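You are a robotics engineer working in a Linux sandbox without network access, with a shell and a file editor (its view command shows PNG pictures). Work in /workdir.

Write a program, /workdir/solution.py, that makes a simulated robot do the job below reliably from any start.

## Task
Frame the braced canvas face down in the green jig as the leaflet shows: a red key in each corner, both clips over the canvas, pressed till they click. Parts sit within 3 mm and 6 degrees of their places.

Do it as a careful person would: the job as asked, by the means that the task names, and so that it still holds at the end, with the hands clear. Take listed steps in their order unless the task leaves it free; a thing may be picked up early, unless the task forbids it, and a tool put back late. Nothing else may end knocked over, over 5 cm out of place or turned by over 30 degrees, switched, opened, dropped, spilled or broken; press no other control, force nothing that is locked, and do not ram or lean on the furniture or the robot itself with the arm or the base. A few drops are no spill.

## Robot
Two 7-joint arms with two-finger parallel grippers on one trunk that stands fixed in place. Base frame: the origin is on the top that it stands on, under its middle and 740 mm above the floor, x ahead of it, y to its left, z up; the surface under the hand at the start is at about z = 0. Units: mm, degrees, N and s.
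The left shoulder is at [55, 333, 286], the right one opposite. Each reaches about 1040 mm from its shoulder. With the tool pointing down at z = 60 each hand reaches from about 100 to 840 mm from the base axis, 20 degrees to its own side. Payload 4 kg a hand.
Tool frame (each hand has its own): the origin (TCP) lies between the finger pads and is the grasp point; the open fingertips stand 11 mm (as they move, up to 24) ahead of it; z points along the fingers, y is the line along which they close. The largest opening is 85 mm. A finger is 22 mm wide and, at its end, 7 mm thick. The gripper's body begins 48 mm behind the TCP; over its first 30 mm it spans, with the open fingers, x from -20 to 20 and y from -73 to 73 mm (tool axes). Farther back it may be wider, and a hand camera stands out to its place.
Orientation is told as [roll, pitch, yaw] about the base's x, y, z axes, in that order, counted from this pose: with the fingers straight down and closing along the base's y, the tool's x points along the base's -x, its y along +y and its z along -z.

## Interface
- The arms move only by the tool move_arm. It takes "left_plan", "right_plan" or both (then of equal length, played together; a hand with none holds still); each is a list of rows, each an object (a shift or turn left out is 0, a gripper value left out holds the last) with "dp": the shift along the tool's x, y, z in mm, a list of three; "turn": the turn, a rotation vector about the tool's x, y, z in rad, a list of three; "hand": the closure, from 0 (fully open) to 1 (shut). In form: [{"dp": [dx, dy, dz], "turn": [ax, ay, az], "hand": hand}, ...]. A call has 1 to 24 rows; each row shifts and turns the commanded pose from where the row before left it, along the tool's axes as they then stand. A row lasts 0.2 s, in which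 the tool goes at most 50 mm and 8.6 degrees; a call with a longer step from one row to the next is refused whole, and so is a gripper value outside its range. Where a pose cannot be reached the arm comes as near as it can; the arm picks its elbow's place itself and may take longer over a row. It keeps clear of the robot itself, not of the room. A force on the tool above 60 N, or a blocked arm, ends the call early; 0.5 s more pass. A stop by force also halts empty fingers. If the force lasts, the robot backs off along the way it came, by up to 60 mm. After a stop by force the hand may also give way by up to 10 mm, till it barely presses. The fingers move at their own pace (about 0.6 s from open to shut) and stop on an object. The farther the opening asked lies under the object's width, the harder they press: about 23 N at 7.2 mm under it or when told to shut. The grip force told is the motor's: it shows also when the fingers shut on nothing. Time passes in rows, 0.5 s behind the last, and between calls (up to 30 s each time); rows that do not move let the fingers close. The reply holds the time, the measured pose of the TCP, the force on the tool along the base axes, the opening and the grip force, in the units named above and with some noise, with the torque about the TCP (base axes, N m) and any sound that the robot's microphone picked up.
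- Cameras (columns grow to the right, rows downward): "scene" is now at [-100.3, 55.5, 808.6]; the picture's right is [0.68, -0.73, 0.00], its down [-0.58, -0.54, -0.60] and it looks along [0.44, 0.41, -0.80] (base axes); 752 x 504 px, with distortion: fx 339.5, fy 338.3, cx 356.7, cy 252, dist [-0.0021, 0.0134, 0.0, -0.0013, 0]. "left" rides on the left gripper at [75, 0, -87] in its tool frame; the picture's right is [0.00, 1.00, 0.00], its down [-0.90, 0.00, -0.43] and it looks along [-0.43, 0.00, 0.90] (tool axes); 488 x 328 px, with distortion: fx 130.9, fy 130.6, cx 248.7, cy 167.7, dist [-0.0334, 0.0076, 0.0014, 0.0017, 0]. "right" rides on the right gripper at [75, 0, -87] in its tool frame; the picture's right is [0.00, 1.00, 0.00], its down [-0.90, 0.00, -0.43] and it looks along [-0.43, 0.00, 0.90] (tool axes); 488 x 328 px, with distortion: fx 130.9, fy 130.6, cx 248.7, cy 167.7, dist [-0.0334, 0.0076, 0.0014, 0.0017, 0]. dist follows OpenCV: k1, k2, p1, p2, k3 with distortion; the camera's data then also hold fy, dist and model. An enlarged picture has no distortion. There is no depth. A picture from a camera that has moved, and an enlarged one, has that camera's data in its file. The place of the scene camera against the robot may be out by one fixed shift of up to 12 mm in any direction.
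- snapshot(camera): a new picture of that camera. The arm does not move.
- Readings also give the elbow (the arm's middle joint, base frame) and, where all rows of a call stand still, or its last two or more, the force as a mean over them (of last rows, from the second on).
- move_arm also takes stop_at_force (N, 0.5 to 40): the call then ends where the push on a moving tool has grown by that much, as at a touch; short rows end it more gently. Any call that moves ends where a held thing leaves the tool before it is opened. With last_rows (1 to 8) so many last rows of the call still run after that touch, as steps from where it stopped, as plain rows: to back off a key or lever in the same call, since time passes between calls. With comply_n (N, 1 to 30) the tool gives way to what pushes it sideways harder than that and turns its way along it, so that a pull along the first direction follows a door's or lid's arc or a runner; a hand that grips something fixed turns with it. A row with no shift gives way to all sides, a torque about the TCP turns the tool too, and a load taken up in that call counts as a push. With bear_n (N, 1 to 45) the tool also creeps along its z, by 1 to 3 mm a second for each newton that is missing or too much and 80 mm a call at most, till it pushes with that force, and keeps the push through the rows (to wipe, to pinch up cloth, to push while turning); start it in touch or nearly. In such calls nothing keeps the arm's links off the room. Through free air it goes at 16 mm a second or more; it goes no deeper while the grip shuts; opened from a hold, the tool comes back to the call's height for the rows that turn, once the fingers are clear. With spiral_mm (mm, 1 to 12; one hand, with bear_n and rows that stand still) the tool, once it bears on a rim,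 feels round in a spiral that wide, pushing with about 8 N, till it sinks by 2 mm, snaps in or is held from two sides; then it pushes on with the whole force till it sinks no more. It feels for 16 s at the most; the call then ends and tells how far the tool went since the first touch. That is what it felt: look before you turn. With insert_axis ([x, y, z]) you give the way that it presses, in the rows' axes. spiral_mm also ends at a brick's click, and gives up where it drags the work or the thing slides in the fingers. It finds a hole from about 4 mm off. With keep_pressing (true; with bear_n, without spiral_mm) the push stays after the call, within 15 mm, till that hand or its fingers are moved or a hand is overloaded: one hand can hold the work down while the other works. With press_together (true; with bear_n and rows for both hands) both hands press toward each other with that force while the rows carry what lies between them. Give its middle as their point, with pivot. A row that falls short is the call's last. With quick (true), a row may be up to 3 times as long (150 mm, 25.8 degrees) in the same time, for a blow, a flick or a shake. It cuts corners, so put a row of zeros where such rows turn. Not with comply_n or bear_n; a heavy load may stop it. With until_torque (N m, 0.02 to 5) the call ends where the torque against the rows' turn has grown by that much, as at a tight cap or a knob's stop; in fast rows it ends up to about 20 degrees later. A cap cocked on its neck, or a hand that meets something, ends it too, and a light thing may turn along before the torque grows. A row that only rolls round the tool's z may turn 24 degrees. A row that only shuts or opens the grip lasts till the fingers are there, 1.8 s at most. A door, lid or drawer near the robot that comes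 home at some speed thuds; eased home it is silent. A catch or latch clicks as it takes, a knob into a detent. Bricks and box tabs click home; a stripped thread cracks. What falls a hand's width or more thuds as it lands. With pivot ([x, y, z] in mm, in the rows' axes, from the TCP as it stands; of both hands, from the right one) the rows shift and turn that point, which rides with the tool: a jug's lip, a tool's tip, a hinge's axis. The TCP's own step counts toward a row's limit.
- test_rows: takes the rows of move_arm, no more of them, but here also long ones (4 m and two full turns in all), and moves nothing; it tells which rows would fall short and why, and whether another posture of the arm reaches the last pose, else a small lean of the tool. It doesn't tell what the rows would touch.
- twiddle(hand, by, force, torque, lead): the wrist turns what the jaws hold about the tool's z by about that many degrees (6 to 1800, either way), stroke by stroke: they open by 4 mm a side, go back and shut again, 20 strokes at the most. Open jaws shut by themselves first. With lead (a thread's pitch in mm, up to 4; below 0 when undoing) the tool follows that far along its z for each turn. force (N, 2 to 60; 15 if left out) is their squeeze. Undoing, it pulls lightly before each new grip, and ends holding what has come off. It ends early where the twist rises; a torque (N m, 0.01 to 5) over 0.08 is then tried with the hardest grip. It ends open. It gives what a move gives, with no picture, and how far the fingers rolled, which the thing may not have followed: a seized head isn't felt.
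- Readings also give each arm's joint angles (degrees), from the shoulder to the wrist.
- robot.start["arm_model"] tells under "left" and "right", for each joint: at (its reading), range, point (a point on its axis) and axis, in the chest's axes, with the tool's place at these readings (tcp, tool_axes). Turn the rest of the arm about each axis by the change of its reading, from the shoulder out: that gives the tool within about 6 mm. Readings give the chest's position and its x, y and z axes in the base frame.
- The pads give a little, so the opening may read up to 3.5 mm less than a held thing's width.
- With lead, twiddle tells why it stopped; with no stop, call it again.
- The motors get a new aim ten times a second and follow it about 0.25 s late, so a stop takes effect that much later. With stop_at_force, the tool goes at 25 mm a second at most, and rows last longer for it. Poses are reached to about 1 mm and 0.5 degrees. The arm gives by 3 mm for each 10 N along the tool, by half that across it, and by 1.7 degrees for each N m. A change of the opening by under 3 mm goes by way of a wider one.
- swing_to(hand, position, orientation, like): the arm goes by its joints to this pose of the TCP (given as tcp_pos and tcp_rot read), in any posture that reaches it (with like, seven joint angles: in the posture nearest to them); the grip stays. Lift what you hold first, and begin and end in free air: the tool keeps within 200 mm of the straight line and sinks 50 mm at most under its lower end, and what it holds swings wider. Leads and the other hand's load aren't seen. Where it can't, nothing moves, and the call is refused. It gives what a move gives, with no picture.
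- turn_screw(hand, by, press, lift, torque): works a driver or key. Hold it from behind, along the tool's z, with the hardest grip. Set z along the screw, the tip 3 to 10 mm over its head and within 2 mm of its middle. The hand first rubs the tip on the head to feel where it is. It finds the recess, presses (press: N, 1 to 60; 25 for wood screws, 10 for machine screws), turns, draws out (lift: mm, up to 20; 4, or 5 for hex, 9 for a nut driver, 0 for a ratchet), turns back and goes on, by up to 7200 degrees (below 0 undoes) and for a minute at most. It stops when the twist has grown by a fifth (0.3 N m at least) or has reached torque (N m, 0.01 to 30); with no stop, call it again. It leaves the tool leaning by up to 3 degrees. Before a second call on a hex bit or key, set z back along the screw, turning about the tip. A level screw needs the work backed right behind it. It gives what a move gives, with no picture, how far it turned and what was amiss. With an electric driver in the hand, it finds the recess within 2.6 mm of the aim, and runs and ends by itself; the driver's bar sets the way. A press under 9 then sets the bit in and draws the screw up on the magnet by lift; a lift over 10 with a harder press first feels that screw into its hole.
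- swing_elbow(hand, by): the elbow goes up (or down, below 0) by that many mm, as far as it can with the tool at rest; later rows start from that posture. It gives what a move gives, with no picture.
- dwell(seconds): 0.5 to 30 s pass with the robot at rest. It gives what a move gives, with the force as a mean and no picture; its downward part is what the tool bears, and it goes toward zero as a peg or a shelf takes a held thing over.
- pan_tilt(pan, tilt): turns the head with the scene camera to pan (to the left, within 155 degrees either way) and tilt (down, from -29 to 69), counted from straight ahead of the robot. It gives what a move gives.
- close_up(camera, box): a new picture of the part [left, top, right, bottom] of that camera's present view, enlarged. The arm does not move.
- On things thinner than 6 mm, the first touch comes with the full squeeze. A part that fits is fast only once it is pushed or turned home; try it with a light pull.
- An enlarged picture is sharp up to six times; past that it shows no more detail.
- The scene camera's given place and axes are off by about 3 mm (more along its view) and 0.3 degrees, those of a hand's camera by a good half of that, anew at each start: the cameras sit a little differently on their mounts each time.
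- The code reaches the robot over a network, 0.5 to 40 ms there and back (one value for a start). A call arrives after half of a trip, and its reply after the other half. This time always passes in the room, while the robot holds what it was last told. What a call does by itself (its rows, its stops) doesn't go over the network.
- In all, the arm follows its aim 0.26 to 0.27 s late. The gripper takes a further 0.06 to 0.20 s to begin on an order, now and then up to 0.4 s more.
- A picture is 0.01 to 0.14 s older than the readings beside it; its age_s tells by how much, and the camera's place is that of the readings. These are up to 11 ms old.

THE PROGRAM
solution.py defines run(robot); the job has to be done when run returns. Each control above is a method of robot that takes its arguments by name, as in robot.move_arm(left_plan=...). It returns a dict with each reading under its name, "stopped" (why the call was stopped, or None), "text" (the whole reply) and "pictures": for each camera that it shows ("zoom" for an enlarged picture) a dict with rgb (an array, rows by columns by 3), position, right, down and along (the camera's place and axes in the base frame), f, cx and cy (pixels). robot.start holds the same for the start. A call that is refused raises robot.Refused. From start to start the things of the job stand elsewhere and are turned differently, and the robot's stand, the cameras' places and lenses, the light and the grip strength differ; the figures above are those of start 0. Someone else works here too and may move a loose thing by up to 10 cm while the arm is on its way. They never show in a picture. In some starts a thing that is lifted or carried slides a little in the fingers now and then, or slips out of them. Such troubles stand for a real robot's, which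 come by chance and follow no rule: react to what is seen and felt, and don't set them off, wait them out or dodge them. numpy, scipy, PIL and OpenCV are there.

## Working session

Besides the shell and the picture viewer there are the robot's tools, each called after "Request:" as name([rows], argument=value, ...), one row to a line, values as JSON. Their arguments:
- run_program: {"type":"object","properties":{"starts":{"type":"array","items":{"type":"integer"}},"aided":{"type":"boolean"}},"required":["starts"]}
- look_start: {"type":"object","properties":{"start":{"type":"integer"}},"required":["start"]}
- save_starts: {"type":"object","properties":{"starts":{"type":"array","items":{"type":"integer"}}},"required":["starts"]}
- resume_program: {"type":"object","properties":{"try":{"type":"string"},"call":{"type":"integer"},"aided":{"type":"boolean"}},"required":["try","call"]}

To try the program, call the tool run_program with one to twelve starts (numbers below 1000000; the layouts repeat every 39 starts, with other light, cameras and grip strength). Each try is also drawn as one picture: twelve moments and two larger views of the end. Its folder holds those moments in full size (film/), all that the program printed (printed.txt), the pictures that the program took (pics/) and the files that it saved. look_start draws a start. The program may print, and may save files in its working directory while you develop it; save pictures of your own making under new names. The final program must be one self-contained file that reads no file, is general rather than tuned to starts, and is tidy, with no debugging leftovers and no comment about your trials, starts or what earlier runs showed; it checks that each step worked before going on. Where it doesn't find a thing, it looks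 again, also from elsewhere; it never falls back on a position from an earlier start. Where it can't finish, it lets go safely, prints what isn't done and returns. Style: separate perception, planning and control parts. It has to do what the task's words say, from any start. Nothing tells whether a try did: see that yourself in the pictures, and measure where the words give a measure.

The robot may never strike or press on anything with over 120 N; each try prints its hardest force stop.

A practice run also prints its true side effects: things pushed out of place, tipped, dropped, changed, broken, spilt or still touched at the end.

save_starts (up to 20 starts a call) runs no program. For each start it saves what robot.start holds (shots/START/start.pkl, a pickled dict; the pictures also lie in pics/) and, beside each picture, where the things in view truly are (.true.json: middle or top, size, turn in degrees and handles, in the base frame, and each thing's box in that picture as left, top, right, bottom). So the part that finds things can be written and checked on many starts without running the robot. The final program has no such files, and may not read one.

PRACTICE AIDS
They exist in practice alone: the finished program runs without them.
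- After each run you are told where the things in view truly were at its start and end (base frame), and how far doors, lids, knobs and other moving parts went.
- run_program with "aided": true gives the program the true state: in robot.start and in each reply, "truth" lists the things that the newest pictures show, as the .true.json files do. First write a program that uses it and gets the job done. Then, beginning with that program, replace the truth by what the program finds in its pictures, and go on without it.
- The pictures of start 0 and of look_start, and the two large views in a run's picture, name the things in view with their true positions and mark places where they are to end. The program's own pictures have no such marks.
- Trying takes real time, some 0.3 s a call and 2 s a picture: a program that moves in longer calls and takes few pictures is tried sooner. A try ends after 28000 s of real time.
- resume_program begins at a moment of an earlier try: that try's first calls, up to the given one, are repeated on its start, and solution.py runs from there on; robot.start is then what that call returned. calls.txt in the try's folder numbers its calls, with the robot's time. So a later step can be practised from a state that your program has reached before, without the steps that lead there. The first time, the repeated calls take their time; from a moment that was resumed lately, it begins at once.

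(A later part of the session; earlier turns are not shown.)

Request:
run_program(starts=[41,84,85,88,89,93,95,97])

```text
start 41: the program ran to its end; ended at 290 s after 175 calls; force stops 0; side effects: none; picture: runs/023_start41/film.png
truly, at the start (base frame, mm): long frame moulding middle [311.0, 500.0, 15.0], turned 2.0 degrees; butterfly key middle [511.0, 729.0, 8.0], turned -85.0 degrees; short frame moulding middle [154.0, 140.0, 11.0], turned 143.0 degrees; butterfly key middle [379.0, 606.0, 8.0], turned 24.0 degrees; long frame moulding middle [106.0, 612.0, 15.0], turned 166.0 degrees; butterfly key middle [132.0, 517.0, 8.0], turned -126.0 degrees; short frame moulding middle [275.0, 16.0, 11.0], turned 180.0 degrees; butterfly key middle [320.0, 793.0, 8.0], turned 57.0 degrees; braced canvas middle [259.0, -100.0, 8.0], turned -9.0 degrees; canvas clip middle [482.0, 575.0, 8.0], turned -170.0 degrees; canvas clip middle [277.0, 654.0, 8.0], turned 62.0 degrees; picture frame leaflet middle [563.0, 298.0, 133.0], turned -93.0 degrees; square pot rim middle [230.0, -263.0, 9.0], turned -90.0 degrees
truly, at the end (base frame, mm): long frame moulding middle [216.0, 300.0, 27.0], turned -90.0 degrees; butterfly key middle [511.0, 729.0, 8.0], turned -85.0 degrees; short frame moulding middle [295.0, 196.0, 23.0], turned 0.0 degrees; long frame moulding middle [374.0, 299.0, 27.0], turned 90.0 degrees; butterfly key middle [132.0, 517.0, 8.0], turned -126.0 degrees; short frame moulding middle [295.0, 403.0, 23.0], turned 180.0 degrees; butterfly key middle [320.0, 793.0, 8.0], turned 57.0 degrees; braced canvas middle [259.0, -100.0, 8.0], turned -9.0 degrees; canvas clip middle [482.0, 575.0, 8.0], turned -170.0 degrees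; picture frame leaflet middle [563.0, 298.0, 133.0], turned -93.0 degrees
[ 289|175] END real 485 cpu 88 pics 92 fitted 4

start 84: the program ran to its end; ended at 400 s after 193 calls; force stops 0; side effects: none; picture: runs/023_start84/film.png
truly, at the start (base frame, mm): long frame moulding middle [198.0, 559.0, 15.0], turned 176.0 degrees; butterfly key middle [295.0, 760.0, 8.0], turned -10.0 degrees; short frame moulding middle [177.0, 162.0, 11.0], turned 180.0 degrees; butterfly key middle [62.0, 703.0, 8.0], turned 158.0 degrees; long frame moulding middle [276.0, 677.0, 15.0], turned -16.0 degrees; butterfly key middle [48.0, 792.0, 8.0], turned -62.0 degrees; short frame moulding middle [275.0, 77.0, 11.0], turned 170.0 degrees; butterfly key middle [345.0, 795.0, 8.0], turned -134.0 degrees; braced canvas middle [265.0, -63.0, 8.0], turned -12.0 degrees; canvas clip middle [291.0, 829.0, 8.0], turned 26.0 degrees; canvas clip middle [10.0, 630.0, 8.0], turned -141.0 degrees; picture frame leaflet middle [542.0, 344.0, 133.0], turned -99.0 degrees
truly, at the end (base frame, mm): long frame moulding middle [324.0, 350.0, 27.0], turned 90.0 degrees; butterfly key middle [295.0, 760.0, 8.0], turned -10.0 degrees; short frame moulding middle [245.0, 246.0, 23.0], turned 0.0 degrees; butterfly key middle [62.0, 703.0, 8.0], turned 158.0 degrees; long frame moulding middle [166.0, 350.0, 27.0], turned -90.0 degrees; butterfly key middle [48.0, 792.0, 8.0], turned -62.0 degrees; short frame moulding middle [246.0, 454.0, 23.0], turned -180.0 degrees; butterfly key middle [345.0, 795.0, 8.0], turned -134.0 degrees; braced canvas middle [265.0, -63.0, 8.0], turned -12.0 degrees; canvas clip middle [291.0, 829.0, 8.0], turned 26.0 degrees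; canvas clip middle [10.0, 630.0, 8.0], turned -141.0 degrees; picture frame leaflet middle [542.0, 344.0, 133.0], turned -99.0 degrees
[ 400|193] END real 678 cpu 161 pics 98 fitted 4

start 85: the program ran to its end; ended at 690 s after 298 calls; force stops 0; side effects: none; picture: runs/023_start85/film.png
truly, at the start (base frame, mm): long frame moulding middle [266.0, 95.0, 15.0], turned 1.0 degrees; butterfly key middle [275.0, 329.0, 8.0], turned 109.0 degrees; short frame moulding middle [235.0, -294.0, 11.0], turned -177.0 degrees; butterfly key middle [89.0, 167.0, 8.0], turned -104.0 degrees; long frame moulding middle [308.0, 192.0, 15.0], turned -2.0 degrees; butterfly key middle [195.0, 268.0, 8.0], turned 89.0 degrees; short frame moulding middle [362.0, -390.0, 11.0], turned -7.0 degrees; butterfly key middle [353.0, 280.0, 8.0], turned -146.0 degrees; braced canvas middle [238.0, -517.0, 8.0], turned 4.0 degrees; canvas clip middle [12.0, 179.0, 8.0], turned -30.0 degrees; canvas clip middle [438.0, 269.0, 8.0], turned 27.0 degrees; picture frame leaflet middle [587.0, -25.0, 133.0], turned -86.0 degrees
truly, at the end (base frame, mm): long frame moulding middle [211.0, 119.0, 15.0], turned 0.0 degrees; butterfly key middle [275.0, 329.0, 8.0], turned 109.0 degrees; short frame moulding middle [534.0, 361.0, 11.0], turned -45.0 degrees; butterfly key middle [89.0, 167.0, 8.0], turned -104.0 degrees; long frame moulding middle [217.0, -100.0, 27.0], turned -90.0 degrees; butterfly key middle [195.0, 268.0, 8.0], turned 89.0 degrees; short frame moulding middle [362.0, -390.0, 11.0], turned -7.0 degrees; butterfly key middle [353.0, 280.0, 8.0], turned -146.0 degrees; braced canvas middle [238.0, -517.0, 8.0], turned 4.0 degrees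; canvas clip middle [12.0, 179.0, 8.0], turned -30.0 degrees; canvas clip middle [438.0, 269.0, 8.0], turned 27.0 degrees
[ 683|295] Giving up: the fingers closed to 0 mm at a long moulding
[ 690|298] Not fitted: 1 x long moulding, 2 x short moulding, 4 x key, 1 x canvas, 2 x clip
[ 690|298] END real 1141 cpu 398 pics 157 fitted 1

start 88: the program ran to its end; ended at 241 s after 150 calls; force stops 0; side effects: none; picture: runs/023_start88/film.png
truly, at the start (base frame, mm): long frame moulding middle [302.0, 275.0, 15.0], turned 1.0 degrees; butterfly key middle [289.0, 159.0, 8.0], turned -154.0 degrees; short frame moulding middle [178.0, -218.0, 11.0], turned 177.0 degrees; butterfly key middle [345.0, 355.0, 8.0], turned 171.0 degrees; long frame moulding middle [340.0, 528.0, 15.0], turned -167.0 degrees; butterfly key middle [177.0, 184.0, 8.0], turned -161.0 degrees; short frame moulding middle [245.0, -293.0, 11.0], turned -176.0 degrees; butterfly key middle [495.0, 332.0, 8.0], turned -64.0 degrees; braced canvas middle [254.0, -408.0, 8.0], turned -176.0 degrees; canvas clip middle [226.0, 349.0, 8.0], turned 170.0 degrees; canvas clip middle [281.0, 365.0, 8.0], turned 15.0 degrees; picture frame leaflet middle [585.0, 46.0, 133.0], turned -101.0 degrees
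truly, at the end (base frame, mm): long frame moulding middle [216.0, 0.0, 27.0], turned -90.0 degrees; butterfly key middle [289.0, 159.0, 8.0], turned -154.0 degrees; short frame moulding middle [295.0, 104.0, 23.0], turned 180.0 degrees; butterfly key middle [345.0, 355.0, 8.0], turned 171.0 degrees; long frame moulding middle [373.0, -1.0, 27.0], turned 90.0 degrees; short frame moulding middle [294.0, -105.0, 23.0], turned 0.0 degrees; butterfly key middle [495.0, 332.0, 8.0], turned -64.0 degrees; braced canvas middle [254.0, -408.0, 8.0], turned -176.0 degrees; canvas clip middle [226.0, 349.0, 8.0], turned 170.0 degrees; canvas clip middle [281.0, 365.0, 8.0], turned 15.0 degrees; picture frame leaflet middle [585.0, 46.0, 133.0], turned -101.0 degrees
[ 241|150] END real 406 cpu 74 pics 79 fitted 4

start 89: the program ran to its end; ended at 185 s after 79 calls; force stops 0; side effects: none; picture: runs/023_start89/film.png
truly, at the start (base frame, mm): long frame moulding middle [301.0, 105.0, 15.0], turned 173.0 degrees; butterfly key middle [214.0, 377.0, 8.0], turned -57.0 degrees; short frame moulding middle [267.0, -277.0, 11.0], turned 179.0 degrees; butterfly key middle [96.0, 128.0, 8.0], turned 114.0 degrees; long frame moulding middle [324.0, 231.0, 15.0], turned -12.0 degrees; butterfly key middle [440.0, -10.0, 8.0], turned -115.0 degrees; short frame moulding middle [265.0, -345.0, 11.0], turned -180.0 degrees; butterfly key middle [352.0, 330.0, 8.0], turned 131.0 degrees; braced canvas middle [325.0, -510.0, 8.0], turned 173.0 degrees; canvas clip middle [259.0, 434.0, 8.0], turned -72.0 degrees; canvas clip middle [161.0, 343.0, 8.0], turned 135.0 degrees; picture frame leaflet middle [579.0, 5.0, 133.0], turned -95.0 degrees
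truly, at the end (base frame, mm): long frame moulding middle [594.0, -380.0, 15.0], turned -135.0 degrees; butterfly key middle [214.0, 377.0, 8.0], turned -57.0 degrees; short frame moulding middle [267.0, -277.0, 11.0], turned 179.0 degrees; butterfly key middle [96.0, 128.0, 8.0], turned 114.0 degrees; long frame moulding middle [217.0, -99.0, 27.0], turned -90.0 degrees; butterfly key middle [440.0, -10.0, 8.0], turned -115.0 degrees; short frame moulding middle [265.0, -345.0, 11.0], turned -180.0 degrees; butterfly key middle [352.0, 330.0, 8.0], turned 131.0 degrees; braced canvas middle [325.0, -510.0, 8.0], turned 173.0 degrees; canvas clip middle [259.0, 434.0, 8.0], turned -72.0 degrees; canvas clip middle [161.0, 343.0, 8.0], turned 135.0 degrees
[ 150| 77] Giving up: no long moulding can be brought to its place
[ 185| 79] Not fitted: 1 x long moulding, 2 x short moulding, 4 x key, 1 x canvas, 2 x clip
[ 185| 79] END real 416 cpu 116 pics 45 fitted 1

start 93: the program ran to its end; ended at 585 s after 291 calls; force stops 0; side effects: none; picture: runs/023_start93/film.png
truly, at the start (base frame, mm): long frame moulding middle [195.0, 518.0, 15.0], turned -4.0 degrees; butterfly key middle [147.0, 613.0, 8.0], turned 49.0 degrees; short frame moulding middle [100.0, 110.0, 11.0], turned -9.0 degrees; butterfly key middle [307.0, 818.0, 8.0], turned 61.0 degrees; long frame moulding middle [300.0, 583.0, 15.0], turned 0.0 degrees; butterfly key middle [67.0, 700.0, 8.0], turned 87.0 degrees; short frame moulding middle [177.0, 20.0, 11.0], turned 3.0 degrees; butterfly key middle [466.0, 681.0, 8.0], turned 39.0 degrees; braced canvas middle [203.0, -98.0, 8.0], turned 10.0 degrees; canvas clip middle [66.0, 627.0, 8.0], turned 130.0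 degrees; canvas clip middle [289.0, 734.0, 8.0], turned -12.0 degrees; picture frame leaflet middle [536.0, 219.0, 133.0], turned -97.0 degrees; square pot rim middle [230.0, -263.0, 9.0], turned -90.0 degrees
truly, at the end (base frame, mm): long frame moulding middle [216.0, 299.0, 27.0], turned -90.0 degrees; butterfly key middle [147.0, 613.0, 8.0], turned 49.0 degrees; short frame moulding middle [296.0, 403.0, 23.0], turned -180.0 degrees; butterfly key middle [307.0, 818.0, 8.0], turned 61.0 degrees; long frame moulding middle [374.0, 299.0, 27.0], turned 90.0 degrees; butterfly key middle [67.0, 700.0, 8.0], turned 87.0 degrees; short frame moulding middle [296.0, 196.0, 23.0], turned 0.0 degrees; butterfly key middle [466.0, 681.0, 8.0], turned 39.0 degrees; braced canvas middle [203.0, -98.0, 8.0], turned 10.0 degrees; canvas clip middle [66.0, 627.0, 8.0], turned 130.0 degrees; canvas clip middle [289.0, 734.0, 8.0], turned -12.0 degrees; picture frame leaflet middle [536.0, 219.0, 133.0], turned -97.0 degrees
[ 585|291] END real 1068 cpu 317 pics 170 fitted 4

start 95: the program ran to its end; ended at 579 s after 248 calls; force stops 0; side effects: none; picture: runs/023_start95/film.png
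truly, at the start (base frame, mm): long frame moulding middle [262.0, 155.0, 15.0], turned -8.0 degrees; butterfly key middle [574.0, 194.0, 8.0], turned -20.0 degrees; short frame moulding middle [115.0, -182.0, 11.0], turned -42.0 degrees; butterfly key middle [34.0, 136.0, 8.0], turned 81.0 degrees; long frame moulding middle [274.0, 230.0, 15.0], turned 0.0 degrees; butterfly key middle [79.0, 35.0, 8.0], turned 13.0 degrees; short frame moulding middle [291.0, -328.0, 11.0], turned -175.0 degrees; butterfly key middle [406.0, 419.0, 8.0], turned 4.0 degrees; braced canvas middle [321.0, -453.0, 8.0], turned 6.0 degrees; canvas clip middle [184.0, 437.0, 8.0], turned -112.0 degrees; canvas clip middle [253.0, 378.0, 8.0], turned 68.0 degrees; picture frame leaflet middle [576.0, -111.0, 133.0], turned -97.0 degrees
truly, at the end (base frame, mm): long frame moulding middle [216.0, -51.0, 27.0], turned -90.0 degrees; butterfly key middle [574.0, 194.0, 8.0], turned -20.0 degrees; short frame moulding middle [295.0, -155.0, 23.0], turned 0.0 degrees; butterfly key middle [34.0, 136.0, 8.0], turned 81.0 degrees; long frame moulding middle [373.0, -50.0, 27.0], turned 90.0 degrees; butterfly key middle [79.0, 35.0, 8.0], turned 13.0 degrees; short frame moulding middle [294.0, 52.0, 23.0], turned -180.0 degrees; butterfly key middle [406.0, 419.0, 8.0], turned 4.0 degrees; braced canvas middle [321.0, -453.0, 8.0], turned 6.0 degrees; canvas clip middle [184.0, 437.0, 8.0], turned -112.0 degrees; canvas clip middle [253.0, 378.0, 8.0], turned 68.0 degrees; picture frame leaflet middle [576.0, -111.0, 133.0], turned -97.0 degrees
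[ 578|248] END real 1099 cpu 375 pics 151 fitted 4

start 97: the program ran to its end; ended at 535 s after 256 calls; force stops 0; side effects: none; picture: runs/023_start97/film.png
truly, at the start (base frame, mm): long frame moulding middle [295.0, 111.0, 15.0], turned 1.0 degrees; butterfly key middle [280.0, 60.0, 8.0], turned -148.0 degrees; short frame moulding middle [385.0, -312.0, 11.0], turned 179.0 degrees; butterfly key middle [68.0, 179.0, 8.0], turned -111.0 degrees; long frame moulding middle [244.0, 186.0, 15.0], turned -3.0 degrees; butterfly key middle [193.0, 400.0, 8.0], turned 157.0 degrees; short frame moulding middle [326.0, -381.0, 11.0], turned 180.0 degrees; butterfly key middle [176.0, 267.0, 8.0], turned -178.0 degrees; braced canvas middle [307.0, -507.0, 8.0], turned 170.0 degrees; canvas clip middle [117.0, -14.0, 8.0], turned 62.0 degrees; canvas clip middle [461.0, 306.0, 8.0], turned -33.0 degrees; picture frame leaflet middle [609.0, -30.0, 133.0], turned -88.0 degrees
truly, at the end (base frame, mm): long frame moulding middle [374.0, -100.0, 27.0], turned 90.0 degrees; butterfly key middle [280.0, 60.0, 8.0], turned -148.0 degrees; short frame moulding middle [295.0, 4.0, 23.0], turned -180.0 degrees; butterfly key middle [68.0, 179.0, 8.0], turned -111.0 degrees; long frame moulding middle [216.0, -99.0, 27.0], turned -90.0 degrees; butterfly key middle [193.0, 400.0, 8.0], turned 157.0 degrees; short frame moulding middle [296.0, -204.0, 23.0], turned 0.0 degrees; butterfly key middle [176.0, 267.0, 8.0], turned -178.0 degrees; braced canvas middle [307.0, -507.0, 8.0], turned 170.0 degrees; canvas clip middle [117.0, -14.0, 8.0], turned 62.0 degrees; canvas clip middle [461.0, 306.0, 8.0], turned -33.0 degrees; picture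 frame leaflet middle [609.0, -30.0, 133.0], turned -88.0 degrees
[ 535|256] END real 1003 cpu 299 pics 154 fitted 4
```

```bash
cd /workdir; for s in 85 89; do echo == $s; grep -v "rec key\|rec clip\|rec canvas" runs/023_start$s/trace.txt | cut -c1-190 | tail -n +3 | head -120; done
```

```text
== 85
[   3|  8]   rec long moulding OK (302.9 190.0 0.8|-2.0) d (-0.0 0.0 0.8|0.0) 0.76:0.68 0.62  [3, 4, 5, 6]
[   3|  8]   rec short moulding NO (230.6 -288.6 0.1|-177.1) d (0.0 -0.0 0.1|-0.0) 0.87:0.55  [3, 4, 5, 6]
[   3| 10]   rec short moulding OK (230.9 -288.7 -0.4|-177.1) d (-0.3 0.1 -0.4|0.0) 0.92:0.64 0.78  [7, 8]
[   3| 10]   rec short moulding NO (357.7 -390.3 -0.1|-6.9) d (-0.1 0.0 -0.1|0.0) 0.81:0.68  [3, 4, 5, 6]
[   3| 12]   rec short moulding OK (358.8 -391.1 -1.9|-6.9) d (1.1 -0.6 -1.9|0.0) 0.92:0.79 0.72  [9, 10]
[  51| 35] mount (1.4 -1.5 -1.7|-0.1 0.1 0.0) score 0.90 jig (295.0 -100.1 0.0|-90.0) 21..28
[  60| 37] see [ 233.8 -513.9   14.8] 4 right 29
[  60| 39] FOUND True 11 cpu 17
[  80| 46]   rec short moulding OK (234.3 -291.4 -0.7|-177.1) d (-0.4 0.8 -0.7|-0.1) 0.86:0.78 0.81  [31, 32, 33]
[  86| 49]   grip 34.2 F 42 err [-0.4 -0.2 -0.9]
[ 103| 54]   lower left -14.5 part-seat (0.6 -10.1 -10.5|0.5 -0.2 -0.1) F [0.4 0.  0.9]
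[ 107| 59]   rec short moulding1 NO (536.9 -384.8 -1.4|44.8) d (-0.0 0.0 -1.4|0.0) 0.79:0.69 alt 0.50 0.67 0.48 0.54 [34, 35]
[ 107| 60]   rec short moulding1 NO (537.4 -385.4 -1.8|44.7) d (-0.1 -0.7 -1.8|-0.1) 0.81:0.78 alt 0.33 0.62 0.15 0.47 [36]
[ 107| 60]   rec short moulding NO (709.1 -650.7 0.1|-90.0) d (-3.7 -3.5 0.1|1.5) 0.61: alt 0.22 0.24 0.46 0.34 [34, 35]
[ 107| 62]   rec short moulding NO (710.1 -652.1 -0.1|-90.0) d (-2.3 -2.5 -0.1|1.5) 0.46:0.16 0.20 alt 0.03 0.05 0.32 0.18 [37, 38]
[ 107| 62]   rec short moulding NO (710.3 -649.8 -0.2|-89.6) d (-0.1 -0.3 -0.2|0.1) 0.61: alt 0.27 0.25 0.46 0.34 [34, 35]
[ 107| 64]   rec short moulding NO (710.2 -650.8 -0.2|-89.9) d (1.0 -0.4 -0.2|-0.2) 0.46:0.15 0.20 alt 0.03 0.07 0.32 0.18 [39, 40]
[ 107| 64]   rec short moulding NO (708.9 -531.0 0.2|-89.7) d (7.6 -3.2 0.2|0.1) 0.65: alt 0.22 0.24 0.46 0.33 [34, 35]
[ 107| 66]   rec short moulding NO (710.2 -520.6 -0.2|-89.9) d (-2.8 -1.8 -0.2|-0.1) 0.47:0.20 0.14 alt 0.02 0.05 0.33 0.16 [41, 42]
[ 107| 66]   rec short moulding1 NO (536.9 -384.8 -1.4|44.8) d (-11.4 3.1 -1.4|-179.9) 0.78:0.69 alt 0.57 0.67 0.53 0.50 [34, 35]
[ 107| 67]   rec short moulding1 NO (537.2 -385.3 -1.6|44.7) d (-11.3 3.7 -1.6|-179.9) 0.79:0.78 alt 0.39 0.61 0.31 0.15 [43]
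[ 107| 67]   rec short moulding NO (709.3 -548.0 0.0|-90.0) d (-0.6 0.7 0.0|-0.3) 0.64: alt 0.28 0.25 0.47 0.26 [34, 35]
[ 107| 69]   rec short moulding NO (710.0 -549.9 -0.0|-89.7) d (1.3 1.4 -0.0|-0.1) 0.48:0.18 0.17 alt 0.01 0.07 0.33 0.15 [44, 45]
[ 123| 72]   rec short moulding NO (351.5 -381.8 21.9|-6.8) d (-0.5 -3.9 -0.1|0.0) 0.70: alt 0.28 0.26 0.58 0.30 [47]
[ 123| 74]   rec short moulding NO (352.3 -381.4 21.9|-6.8) d (0.2 -3.4 -0.1|0.0) 0.66:0.69 0.01 alt 0.24 0.25 0.56 0.33 [48, 49]
[ 123| 74]   rec short moulding NO (351.5 -381.8 21.8|-6.8) d (-0.1 0.0 -0.2|0.0) 0.70: alt 0.26 0.26 0.58 0.29 [47]
[ 123| 74]   rec short moulding NO (699.3 -387.0 -0.1|90.1) d (0.6 0.2 -0.1|-0.0) 0.52: alt 0.31 0.29 0.45 0.37 [47]
[ 123| 75]   rec short moulding NO (699.5 -392.7 -0.0|90.1) d (-5.1 -0.0 -0.0|-0.0) 0.52:0.02 alt 0.35 0.42 0.47 0.41 [50]
[ 142| 78]   rec short moulding1 OK (536.3 -382.2 -0.6|44.7) d (0.1 -0.4 -0.6|-180.0) 0.75:0.64 0.65 alt 0.46 0.63 0.47 0.29 [47, 51]
[ 142| 78] FOUND True 11 cpu 37
[ 142| 78] NOW short moulding1 (536.3 -382.2 0.0|44.7)
[ 180| 90] mount (-0.0 -0.2 2.8|-0.2 0.0 -0.0) score 0.89 jig (295.1 -100.2 0.0|-90.0) 53..60
[ 185| 95]   rec short moulding1 OK (536.3 -384.8 -0.4|44.7) d (-1.8 -1.8 -0.4|-0.0) 0.88:0.82 0.75 alt 0.63 0.34 0.41 0.41 [61, 62, 63]
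[ 194| 98]   grip 21.9 F 42 err [-0.2 -0.1 -0.2]
[ 196| 99]   route 3 0.4s
[ 214|104]   lower left -13.8 part-seat (-0.0 10.2 -9.3|-0.2 0.0 -0.2) F [0.  0.2 1.1]
[ 218|108]   rec short moulding2 NO (534.9 361.8 -0.5|135.3) d (0.1 -0.1 -0.5|-0.0) 0.75:0.55 alt 0.57 0.34 0.31 0.43 [64]
[ 218|109]   rec short moulding2 NO (533.9 360.9 -0.4|135.2) d (0.3 1.2 -0.4|-0.2) 0.70:0.67 alt 0.51 0.14 0.14 0.18 [65]
[ 218|109]   rec short moulding2 NO (534.9 361.9 -0.6|135.2) d (1.0 1.9 -0.6|0.1) 0.75:0.55 alt 0.56 0.35 0.31 0.43 [64]
[ 218|110]   rec short moulding2 NO (533.9 361.1 -0.5|135.2) d (1.1 3.2 -0.5|-0.0) 0.71:0.66 alt 0.51 0.15 0.15 0.21 [66]
[ 225|113]   rec short moulding NO (694.0 339.6 -0.0|89.9) d (-8.5 -3.4 -0.0|-0.0) 0.51: alt 0.33 0.31 0.47 0.37 [68]
[ 225|114]   rec short moulding NO (694.3 354.2 -0.1|90.0) d (6.1 -3.7 -0.1|0.0) 0.55:0.02 alt 0.46 0.34 0.48 0.39 [69]
[ 225|114]   rec short moulding NO (693.9 343.4 0.0|90.0) d (-1.4 -0.1 0.0|-0.0) 0.50: alt 0.36 0.33 0.47 0.48 [68]
[ 225|114]   rec short moulding NO (694.0 331.1 -0.0|89.9) d (-0.4 0.1 -0.0|0.0) 0.50: alt 0.39 0.37 0.47 0.47 [68]
[ 225|115]   rec short moulding NO (694.3 322.5 -0.0|89.9) d (-9.0 -0.2 -0.0|0.0) 0.53: alt 0.49 0.53 0.47 0.53 [70]
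[ 238|117]   rec short moulding2 OK (529.4 359.3 -0.7|135.1) d (-0.0 -0.0 -0.7|0.0) 0.74:0.63 0.66 alt 0.49 0.22 0.21 0.30 [68, 71]
[ 238|117] FOUND True 11 cpu 15
[ 238|117] NOW short moulding2 (529.4 359.3 0.0|135.1)
[ 238|117] PLAN long moulding left (264.7 90.8 0.0|1.1) -> 0 (213.5 -100.2 12.0|-90.0) lean 0 gc 0.0 open 52 cost 2.0 2.3s
[ 248|122]   rec long moulding OK (266.3 91.6 -0.1|1.0) d (1.7 0.7 -0.1|-0.1) 0.95:0.82 0.80  [72, 73, 74]
[ 252|124] Setback: the fingers came down on something at a long moulding
[ 254|125] PLAN long moulding left (305.7 188.1 0.0|-1.9) -> 0 (213.5 -100.2 12.0|-90.0) lean 0 gc 0.0 open 52 cost 0.7 2.0s
[ 258|129]   rec long moulding OK (307.4 188.9 0.0|-2.0) d (1.6 0.9 0.0|-0.1) 0.95:0.82 0.80  [75, 76, 77]
[ 264|132]   grip 34.0 F 42 err [0.2 0.1 0.3]
[ 269|136]   inhand long moulding 0.87:0.76 (0.5 0.3 0.6|0.2 -0.1 -0.1) [78, 79]
[ 277|140]   lower left -0.6 part-seat (0.3 0.4 -0.6|-0.0 0.1 0.0) F [-0.6  0.9 -0.7]
[ 280|145]   rec long moulding OK (213.7 -100.0 11.8|-89.9) d (-0.2 0.3 -0.2|0.1) 0.92:0.80  [80, 81, 82]
[ 280|145] FITTED long moulding 0 (-0.2 0.3 0.0|0.1) 82
[ 280|145] PLAN long moulding left (266.3 91.6 0.0|1.0) -> 1 (376.5 -100.1 12.0|90.0) lean 0 gc 0.0 open 52 cost 1.4 0.8s
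[ 287|150]   rec long moulding2 NO (257.7 74.5 0.9|179.7) d (-8.9 -16.9 0.9|178.7) 0.55:0.55 0.08 alt 0.38 0.26 0.39 0.42 0.42 0.37 [83, 84, 85]
[ 287|150] Setback: a long moulding is not where it was seen
[ 287|154]   rec long moulding NO (211.8 114.4 1.8|-0.2) d (-4.6 5.2 1.8|0.1) 0.90:0.70 alt 0.52 0.47 0.54 0.53 0.58 0.46 [86, 87, 88, 89]
[ 287|156]   rec long moulding NO (211.5 114.8 1.2|-0.3) d (-5.0 5.5 1.2|-0.0) 0.90:0.74 alt 0.44 0.47 0.37 0.32 0.46 0.20 [90, 91]
[ 287|156]   rec long moulding NO (211.8 114.4 1.9|-0.2) d (0.0 -0.0 1.9|-0.0) 0.90:0.70 alt 0.52 0.47 0.68 0.53 0.58 0.51 [86, 87, 88, 89]
[ 287|158]   rec long moulding NO (211.4 114.8 1.0|-0.3) d (-0.4 0.4 1.0|-0.1) 0.90:0.75 alt 0.45 0.49 0.62 0.32 0.46 0.35 [92, 93]
[ 287|158]   rec long moulding NO (211.8 114.4 1.8|-0.2) d (-1.9 -6.0 1.8|0.1) 0.90:0.70 alt 0.52 0.22 0.68 0.52 0.45 0.50 [86, 87, 88, 89]
[ 287|160]   rec long moulding NO (211.4 114.8 1.1|-0.3) d (-2.3 -5.6 1.1|-0.0) 0.91:0.76  [94, 95]
[ 287|160]   rec long moulding NO (211.8 114.4 1.8|-0.2) d (4.6 6.2 1.8|0.1) 0.90:0.70 alt 0.52 0.47 0.44 0.52 0.58 0.47 [86, 87, 88, 89]
[ 287|162]   rec long moulding NO (211.5 114.8 1.2|-0.3) d (4.3 6.5 1.2|-0.1) 0.90:0.74 alt 0.44 0.47 0.23 0.33 0.47 0.14 [96, 97]
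[ 287|162]   rec long moulding2 NO (231.7 -64.2 32.7|-88.9 t27) d (5.9 1.0 -0.4|-0.4) 0.58:0.20 0.17 alt 0.50 0.35 0.38 0.52 0.51 0.49 [86, 87, 88, 89]
[ 287|164]   rec long moulding NO (228.8 -51.9 34.7|-91.2 t28) d (-6.4 -2.1 0.1|-2.3 t2) 0.37:0.10 alt 0.18 0.25 0.33 0.36 0.26 0.33 [98, 99]
[ 287|164]   rec long moulding2 NO (233.4 -92.7 32.5|-88.8 t27) d (7.3 1.7 -0.2|-1.0 t1) 0.58:-0.01 0.44 alt 0.54 0.33 0.41 0.55 0.58 0.46 [86, 87, 88, 89]
[ 287|166]   rec long moulding NO (228.7 -81.4 35.0|-91.3 t28) d (-4.2 -3.3 0.0|-2.4 t2) 0.38:0.29 -0.06 alt 0.21 0.30 0.40 0.37 0.38 0.23 [100, 101]
[ 333|169]   rec long moulding NO (176.3 -93.5 24.6|-89.9) d (5.7 -8.3 -0.1|-0.3) 0.56: alt 0.54 0.52 0.47 0.35 0.49 0.40 [103]
[ 333|171]   rec long moulding NO (176.3 -91.2 24.5|-89.9) d (3.4 -8.3 -0.2|-0.3) 0.52:0.02 0.04 alt 0.44 0.45 0.48 0.30 0.44 0.21 [104, 105]
[ 333|171]   rec long moulding NO (174.9 -95.1 24.5|91.4) d (-8.3 9.3 -0.2|1.6) 0.54: alt 0.52 0.54 0.36 0.47 0.37 0.49 [103]
[ 333|173]   rec long moulding2 NO (182.6 -88.3 24.4|-90.0) d (-1.4 1.6 -0.3|-179.8) 0.48:0.43 0.49 alt 0.44 0.45 0.44 0.30 0.21 0.44 [106, 107]
[ 333|173]   rec long moulding NO (206.8 112.2 -0.0|-0.2) d (1.5 -5.9 -0.0|0.0) 0.71: alt 0.32 0.38 0.69 0.60 0.44 0.49 [103]
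[ 333|175]   rec long moulding NO (208.8 114.2 -0.4|-0.2) d (3.4 -3.9 -0.4|0.0) 0.77:0.78  [108, 109]
[ 333|175]   rec long moulding1 OK (177.5 -102.5 27.9|-90.0 t29) d (9.0 -6.2 3.4|-0.5 t3) 0.68:0.40 0.45 alt 0.51 0.67 0.45 0.45 0.55 0.45 [103]
[ 333|175] FOUND True 11 cpu 58
[ 333|175] PLAN long moulding1 left (177.5 -102.5 27.9|-90.0 t29) -> None (282.8 267.9 22.4|45.0 t50) lean 0 gc 0.8 open 40 cost 2.4 5.4s
[ 362|180]   rec long moulding1 OK (185.0 -100.2 32.2|89.8 t29) d (-2.5 8.6 0.1|-179.2 t2) 0.83:0.69 alt 0.64 0.65 0.35 0.40 0.44 0.51 [110, 111]
[ 362|180] PLAN long moulding1 left (185.0 -100.2 32.2|89.8 t29) -> None (282.8 267.9 22.4|45.0 t50) lean -12 gc 0.7 open 40 cost 3.2 7.0s
[ 374|184]   rec long moulding1 OK (186.5 -99.4 29.9|90.2 t26) d (0.7 -0.1 -2.8|-0.0 t4) 0.60:0.60 alt 0.45 0.49 0.25 0.37 0.34 0.41 [112, 113, 114]
[ 382|188] Setback: the fingers closed to 0 mm at a long moulding
[ 383|189] PLAN long moulding1 left (186.5 -99.4 29.9|90.2 t26) -> None (282.8 267.9 22.4|45.0 t50) lean -12 gc 0.7 open 40 cost 3.3 7.7s
[ 392|193]   rec long moulding1 OK (186.0 -101.2 31.4|90.0 t23) d (-1.8 -0.2 1.5|-0.0 t3) 0.65:0.69 0.58 alt 0.40 0.50 0.48 0.39 0.42 0.41 [115, 116, 117]
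[ 401|197] Setback: the fingers closed to 0 mm at a long moulding
[ 401|197] PLAN long moulding1 left (186.0 -101.2 31.4|90.0 t23) -> None (282.8 267.9 22.4|45.0 t50) lean 0 gc 0.8 open 40 cost 3.6 9.2s
[ 412|201]   rec long moulding1 OK (185.1 -99.5 34.0|90.0 t21) d (1.8 -0.2 2.8|0.0 t2) 0.68:0.45 alt 0.52 0.55 0.34 0.42 0.46 0.43 [118, 119, 120]
[ 424|205] Setback: the fingers closed to 0 mm at a long moulding
[ 424|205] PLAN long moulding1 left (185.1 -99.5 34.0|90.0 t21) -> None (282.8 267.9 22.4|45.0 t50) lean 0 gc 0.8 open 40 cost 3.7 11.6s
[ 436|209]   rec long moulding1 OK (185.4 -99.7 33.7|90.1 t20) d (-0.3 -0.2 -0.4|-0.0 t1) 0.66:0.46 alt 0.54 0.54 0.34 0.40 0.45 0.42 [121, 122, 123]
[ 448|213] Setback: the fingers closed to 0 mm at a long moulding
[ 448|213] PLAN long moulding1 left (185.4 -99.7 33.7|90.1 t20) -> None (282.8 267.9 22.4|45.0 t50) lean 0 gc 0.8 open 40 cost 3.9 10.4s
[ 460|217]   rec long moulding1 OK (185.9 -100.5 32.8|90.1 t19) d (-0.8 -0.2 -1.0|-0.0 t1) 0.68:0.66 0.45 alt 0.52 0.55 0.35 0.40 0.45 0.42 [124, 125, 126]
[ 471|221] Setback: the fingers closed to 0 mm at a long moulding
[ 471|221] PLAN long moulding1 left (185.9 -100.5 32.8|90.1 t19) -> None (282.8 267.9 22.4|45.0 t50) lean 0 gc 0.8 open 40 cost 4.2 11.1s
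[ 483|225]   rec long moulding1 OK (186.3 -100.7 31.0|90.1 t18) d (-0.2 0.2 -1.9|0.0 t1) 0.71:0.68 0.56 alt 0.52 0.54 0.34 0.52 0.43 0.42 [127, 128, 129]
[ 495|229] Setback: the fingers closed to 0 mm at a long moulding
[ 495|229] PLAN long moulding1 left (186.3 -100.7 31.0|90.1 t18) -> None (282.8 267.9 22.4|45.0 t50) lean 0 gc 0.8 open 40 cost 4.5 8.9s
[ 505|233]   rec long moulding1 NO (186.8 -100.8 29.4|90.0 t17) d (-0.0 0.0 -1.7|0.0) 0.69:0.19 0.50 alt 0.67 0.54 0.36 0.41 0.42 0.38 [130, 131, 132]
[ 505|233] Setback: a long moulding is not where it was seen
[ 505|235]   rec long moulding1 OK (185.8 -99.2 31.7|-89.9 t25) d (-1.0 8.9 3.3|-179.8 t2) 0.66:0.49 0.62 alt 0.41 0.62 0.50 0.52 0.41 0.47 [133, 134]
[ 505|235] FOUND True 11 cpu 17
[ 505|235] PLAN long moulding1 left (185.8 -99.2 31.7|-89.9 t25) -> None (282.8 267.9 22.4|45.0 t50) lean 0 gc 0.8 open 40 cost 2.0 9.4s
[ 537|238]   rec long moulding1 OK (184.8 -99.2 34.4|89.7 t22) d (0.1 0.2 2.8|-179.9 t2) 0.76:0.67 alt 0.58 0.47 0.54 0.36 0.45 0.45 [135, 136]
[ 537|238] PLAN long moulding1 left (184.8 -99.2 34.4|89.7 t22) -> None (282.8 267.9 22.4|45.0 t50) lean 0 gc 0.8 open 40 cost 3.0 8.4s
[ 551|241]   rec long moulding1 OK (184.8 -98.7 34.4|89.7 t21) d (0.6 -0.0 -0.0|0.0 t2) 0.74:0.64 alt 0.58 0.49 0.21 0.38 0.37 0.24 [137, 138]
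[ 558|245] Setback: the fingers closed to 0 mm at a long moulding
[ 558|245] PLAN long moulding1 left (184.8 -98.7 34.4|89.7 t21) -> None (282.8 267.9 22.4|45.0 t50) lean 0 gc 0.8 open 40 cost 3.1 9.1s
[ 568|249]   rec long moulding1 OK (185.2 -99.4 33.7|90.0 t20) d (-0.7 -0.1 -0.8|-0.0 t2) 0.70:0.77 0.48 alt 0.52 0.56 0.32 0.51 0.46 0.44 [139, 140, 141]
[ 578|253] Setback: the fingers closed to 0 mm at a long moulding
[ 578|253] PLAN long moulding1 left (185.2 -99.4 33.7|90.0 t20) -> None (282.8 267.9 22.4|45.0 t50) lean 0 gc 0.8 open 40 cost 3.3 9.0s
[ 588|257]   rec long moulding1 OK (185.7 -100.7 32.3|90.1 t19) d (-1.3 -0.0 -1.4|-0.0 t1) 0.73:0.62 0.54 alt 0.64 0.54 0.32 0.33 0.45 0.43 [142, 143, 144]
[ 599|261] Setback: the fingers closed to 0 mm at a long moulding
[ 599|261] PLAN long moulding1 left (185.7 -100.7 32.3|90.1 t19) -> None (282.8 267.9 22.4|45.0 t50) lean 0 gc 0.8 open 40 cost 3.6 9.3s
[ 609|265]   rec long moulding1 OK (186.2 -101.2 31.0|90.1 t18) d (-0.5 0.0 -1.4|0.0) 0.74:0.71 0.54 alt 0.59 0.55 0.36 0.39 0.42 0.43 [145, 146, 147]
[ 620|269] Setback: the fingers closed to 0 mm at a long moulding
== 89
[   3| 10]   rec long moulding OK (330.9 224.6 -0.4|-12.7) d (0.3 0.6 -0.4|0.0) 0.92:0.77 0.74  [7, 8]
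[   3| 10]   rec long moulding NO (308.3 106.1 -0.1|172.4) d (-0.0 -0.0 -0.1|-0.0) 0.87:0.69  [3, 4, 5, 6]
[   3| 12]   rec long moulding OK (308.8 106.4 -1.4|172.5) d (-0.5 -0.3 -1.4|0.0) 0.92:0.78 0.81  [9, 10]
[   3| 12]   rec short moulding NO (271.1 -342.9 -0.1|179.8) d (-0.0 0.0 -0.1|0.0) 0.89:0.71  [3, 4, 5, 6]
[   3| 14]   rec short moulding OK (271.7 -343.4 -1.6|179.8) d (-0.6 0.6 -1.6|-0.0) 0.93:0.77 0.81  [11, 12]
[   3| 14]   rec short moulding NO (273.0 -274.7 0.0|179.1) d (0.0 -0.0 0.0|-0.0) 0.85:0.72  [3, 4, 5, 6]
[   3| 16]   rec short moulding OK (273.5 -275.0 -1.3|179.1) d (-0.5 0.3 -1.3|-0.0) 0.81:0.72 0.81  [13, 14]
[   3| 22] FOUND True 11 cpu 11
[  39| 37] mount (-1.2 0.0 -1.3|0.1 -0.1 -0.0) score 0.87 jig (295.7 -99.7 0.0|-89.7) 22..31
[  56| 42]   rec long moulding OK (301.3 108.5 -0.5|172.8) d (0.3 0.6 -0.5|-0.1) 0.91:0.75 0.79 alt 0.40 0.24 0.45 0.49 0.35 0.27 [32, 33, 34]
[  67| 45]   grip 33.7 F 40 err [-0.4 -0.   0. ]
[  69| 46]   route 2 2.2s
[  85| 50]   lower left -14.6 part-seat (0.3 -10.6 -10.0|0.7 -0.1 -0.2) F [-0.3 -1.   1.1]
[  91| 56]   rec long moulding3 OK (709.8 -405.2 0.1|-89.8) d (10.6 -0.0 0.1|-0.0) 0.50:0.49 0.40 alt 0.36 0.36 0.32 0.21 0.36 0.23 [35, 36]
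[  91| 56] FOUND True 11 cpu 16
[  91| 56] NOW long moulding3 (709.8 -405.2 0.0|-89.8)
[  91| 56] PLAN long moulding3 None 24.6s
[  91| 56] PLAN long moulding left (322.7 227.4 0.0|-12.2) -> 0 (214.2 -100.1 12.0|-89.7) lean 0 gc 0.0 open 52 cost 1.1 1.6s
[ 128| 62]   rec long moulding OK (323.3 227.4 -0.3|-12.3) d (0.6 0.1 -0.3|-0.1) 0.94:0.82 0.79  [37, 38, 39]
[ 134| 65]   grip 33.9 F 39 err [-0.2  0.  -0.3]
[ 139| 69]   inhand long moulding 0.86:0.80 (0.2 -0.3 0.7|-0.2 -0.1 -0.0) [40, 41]
[ 146| 72]   lower left -0.7 part-seat (0.2 1.0 -0.7|-0.2 -0.1 0.1) F [ 0.6 -0.3 -0.6]
[ 150| 77]   rec long moulding OK (213.2 -98.7 11.7|-89.6) d (-1.4 -1.0 -0.3|0.2) 0.91:0.65 0.80  [42, 43, 44]
[ 150| 77] FITTED long moulding 0 (-1.4 -1.0 0.0|0.2) 44
[ 150| 77] PLAN long moulding3 None 31.3s
[ 150| 77] Giving up: no long moulding can be brought to its place
[ 185| 79] Not fitted: 1 x long moulding, 2 x short moulding, 4 x key, 1 x canvas, 2 x clip
[ 185| 79] END real 416 cpu 116 pics 45 fitted 1
```

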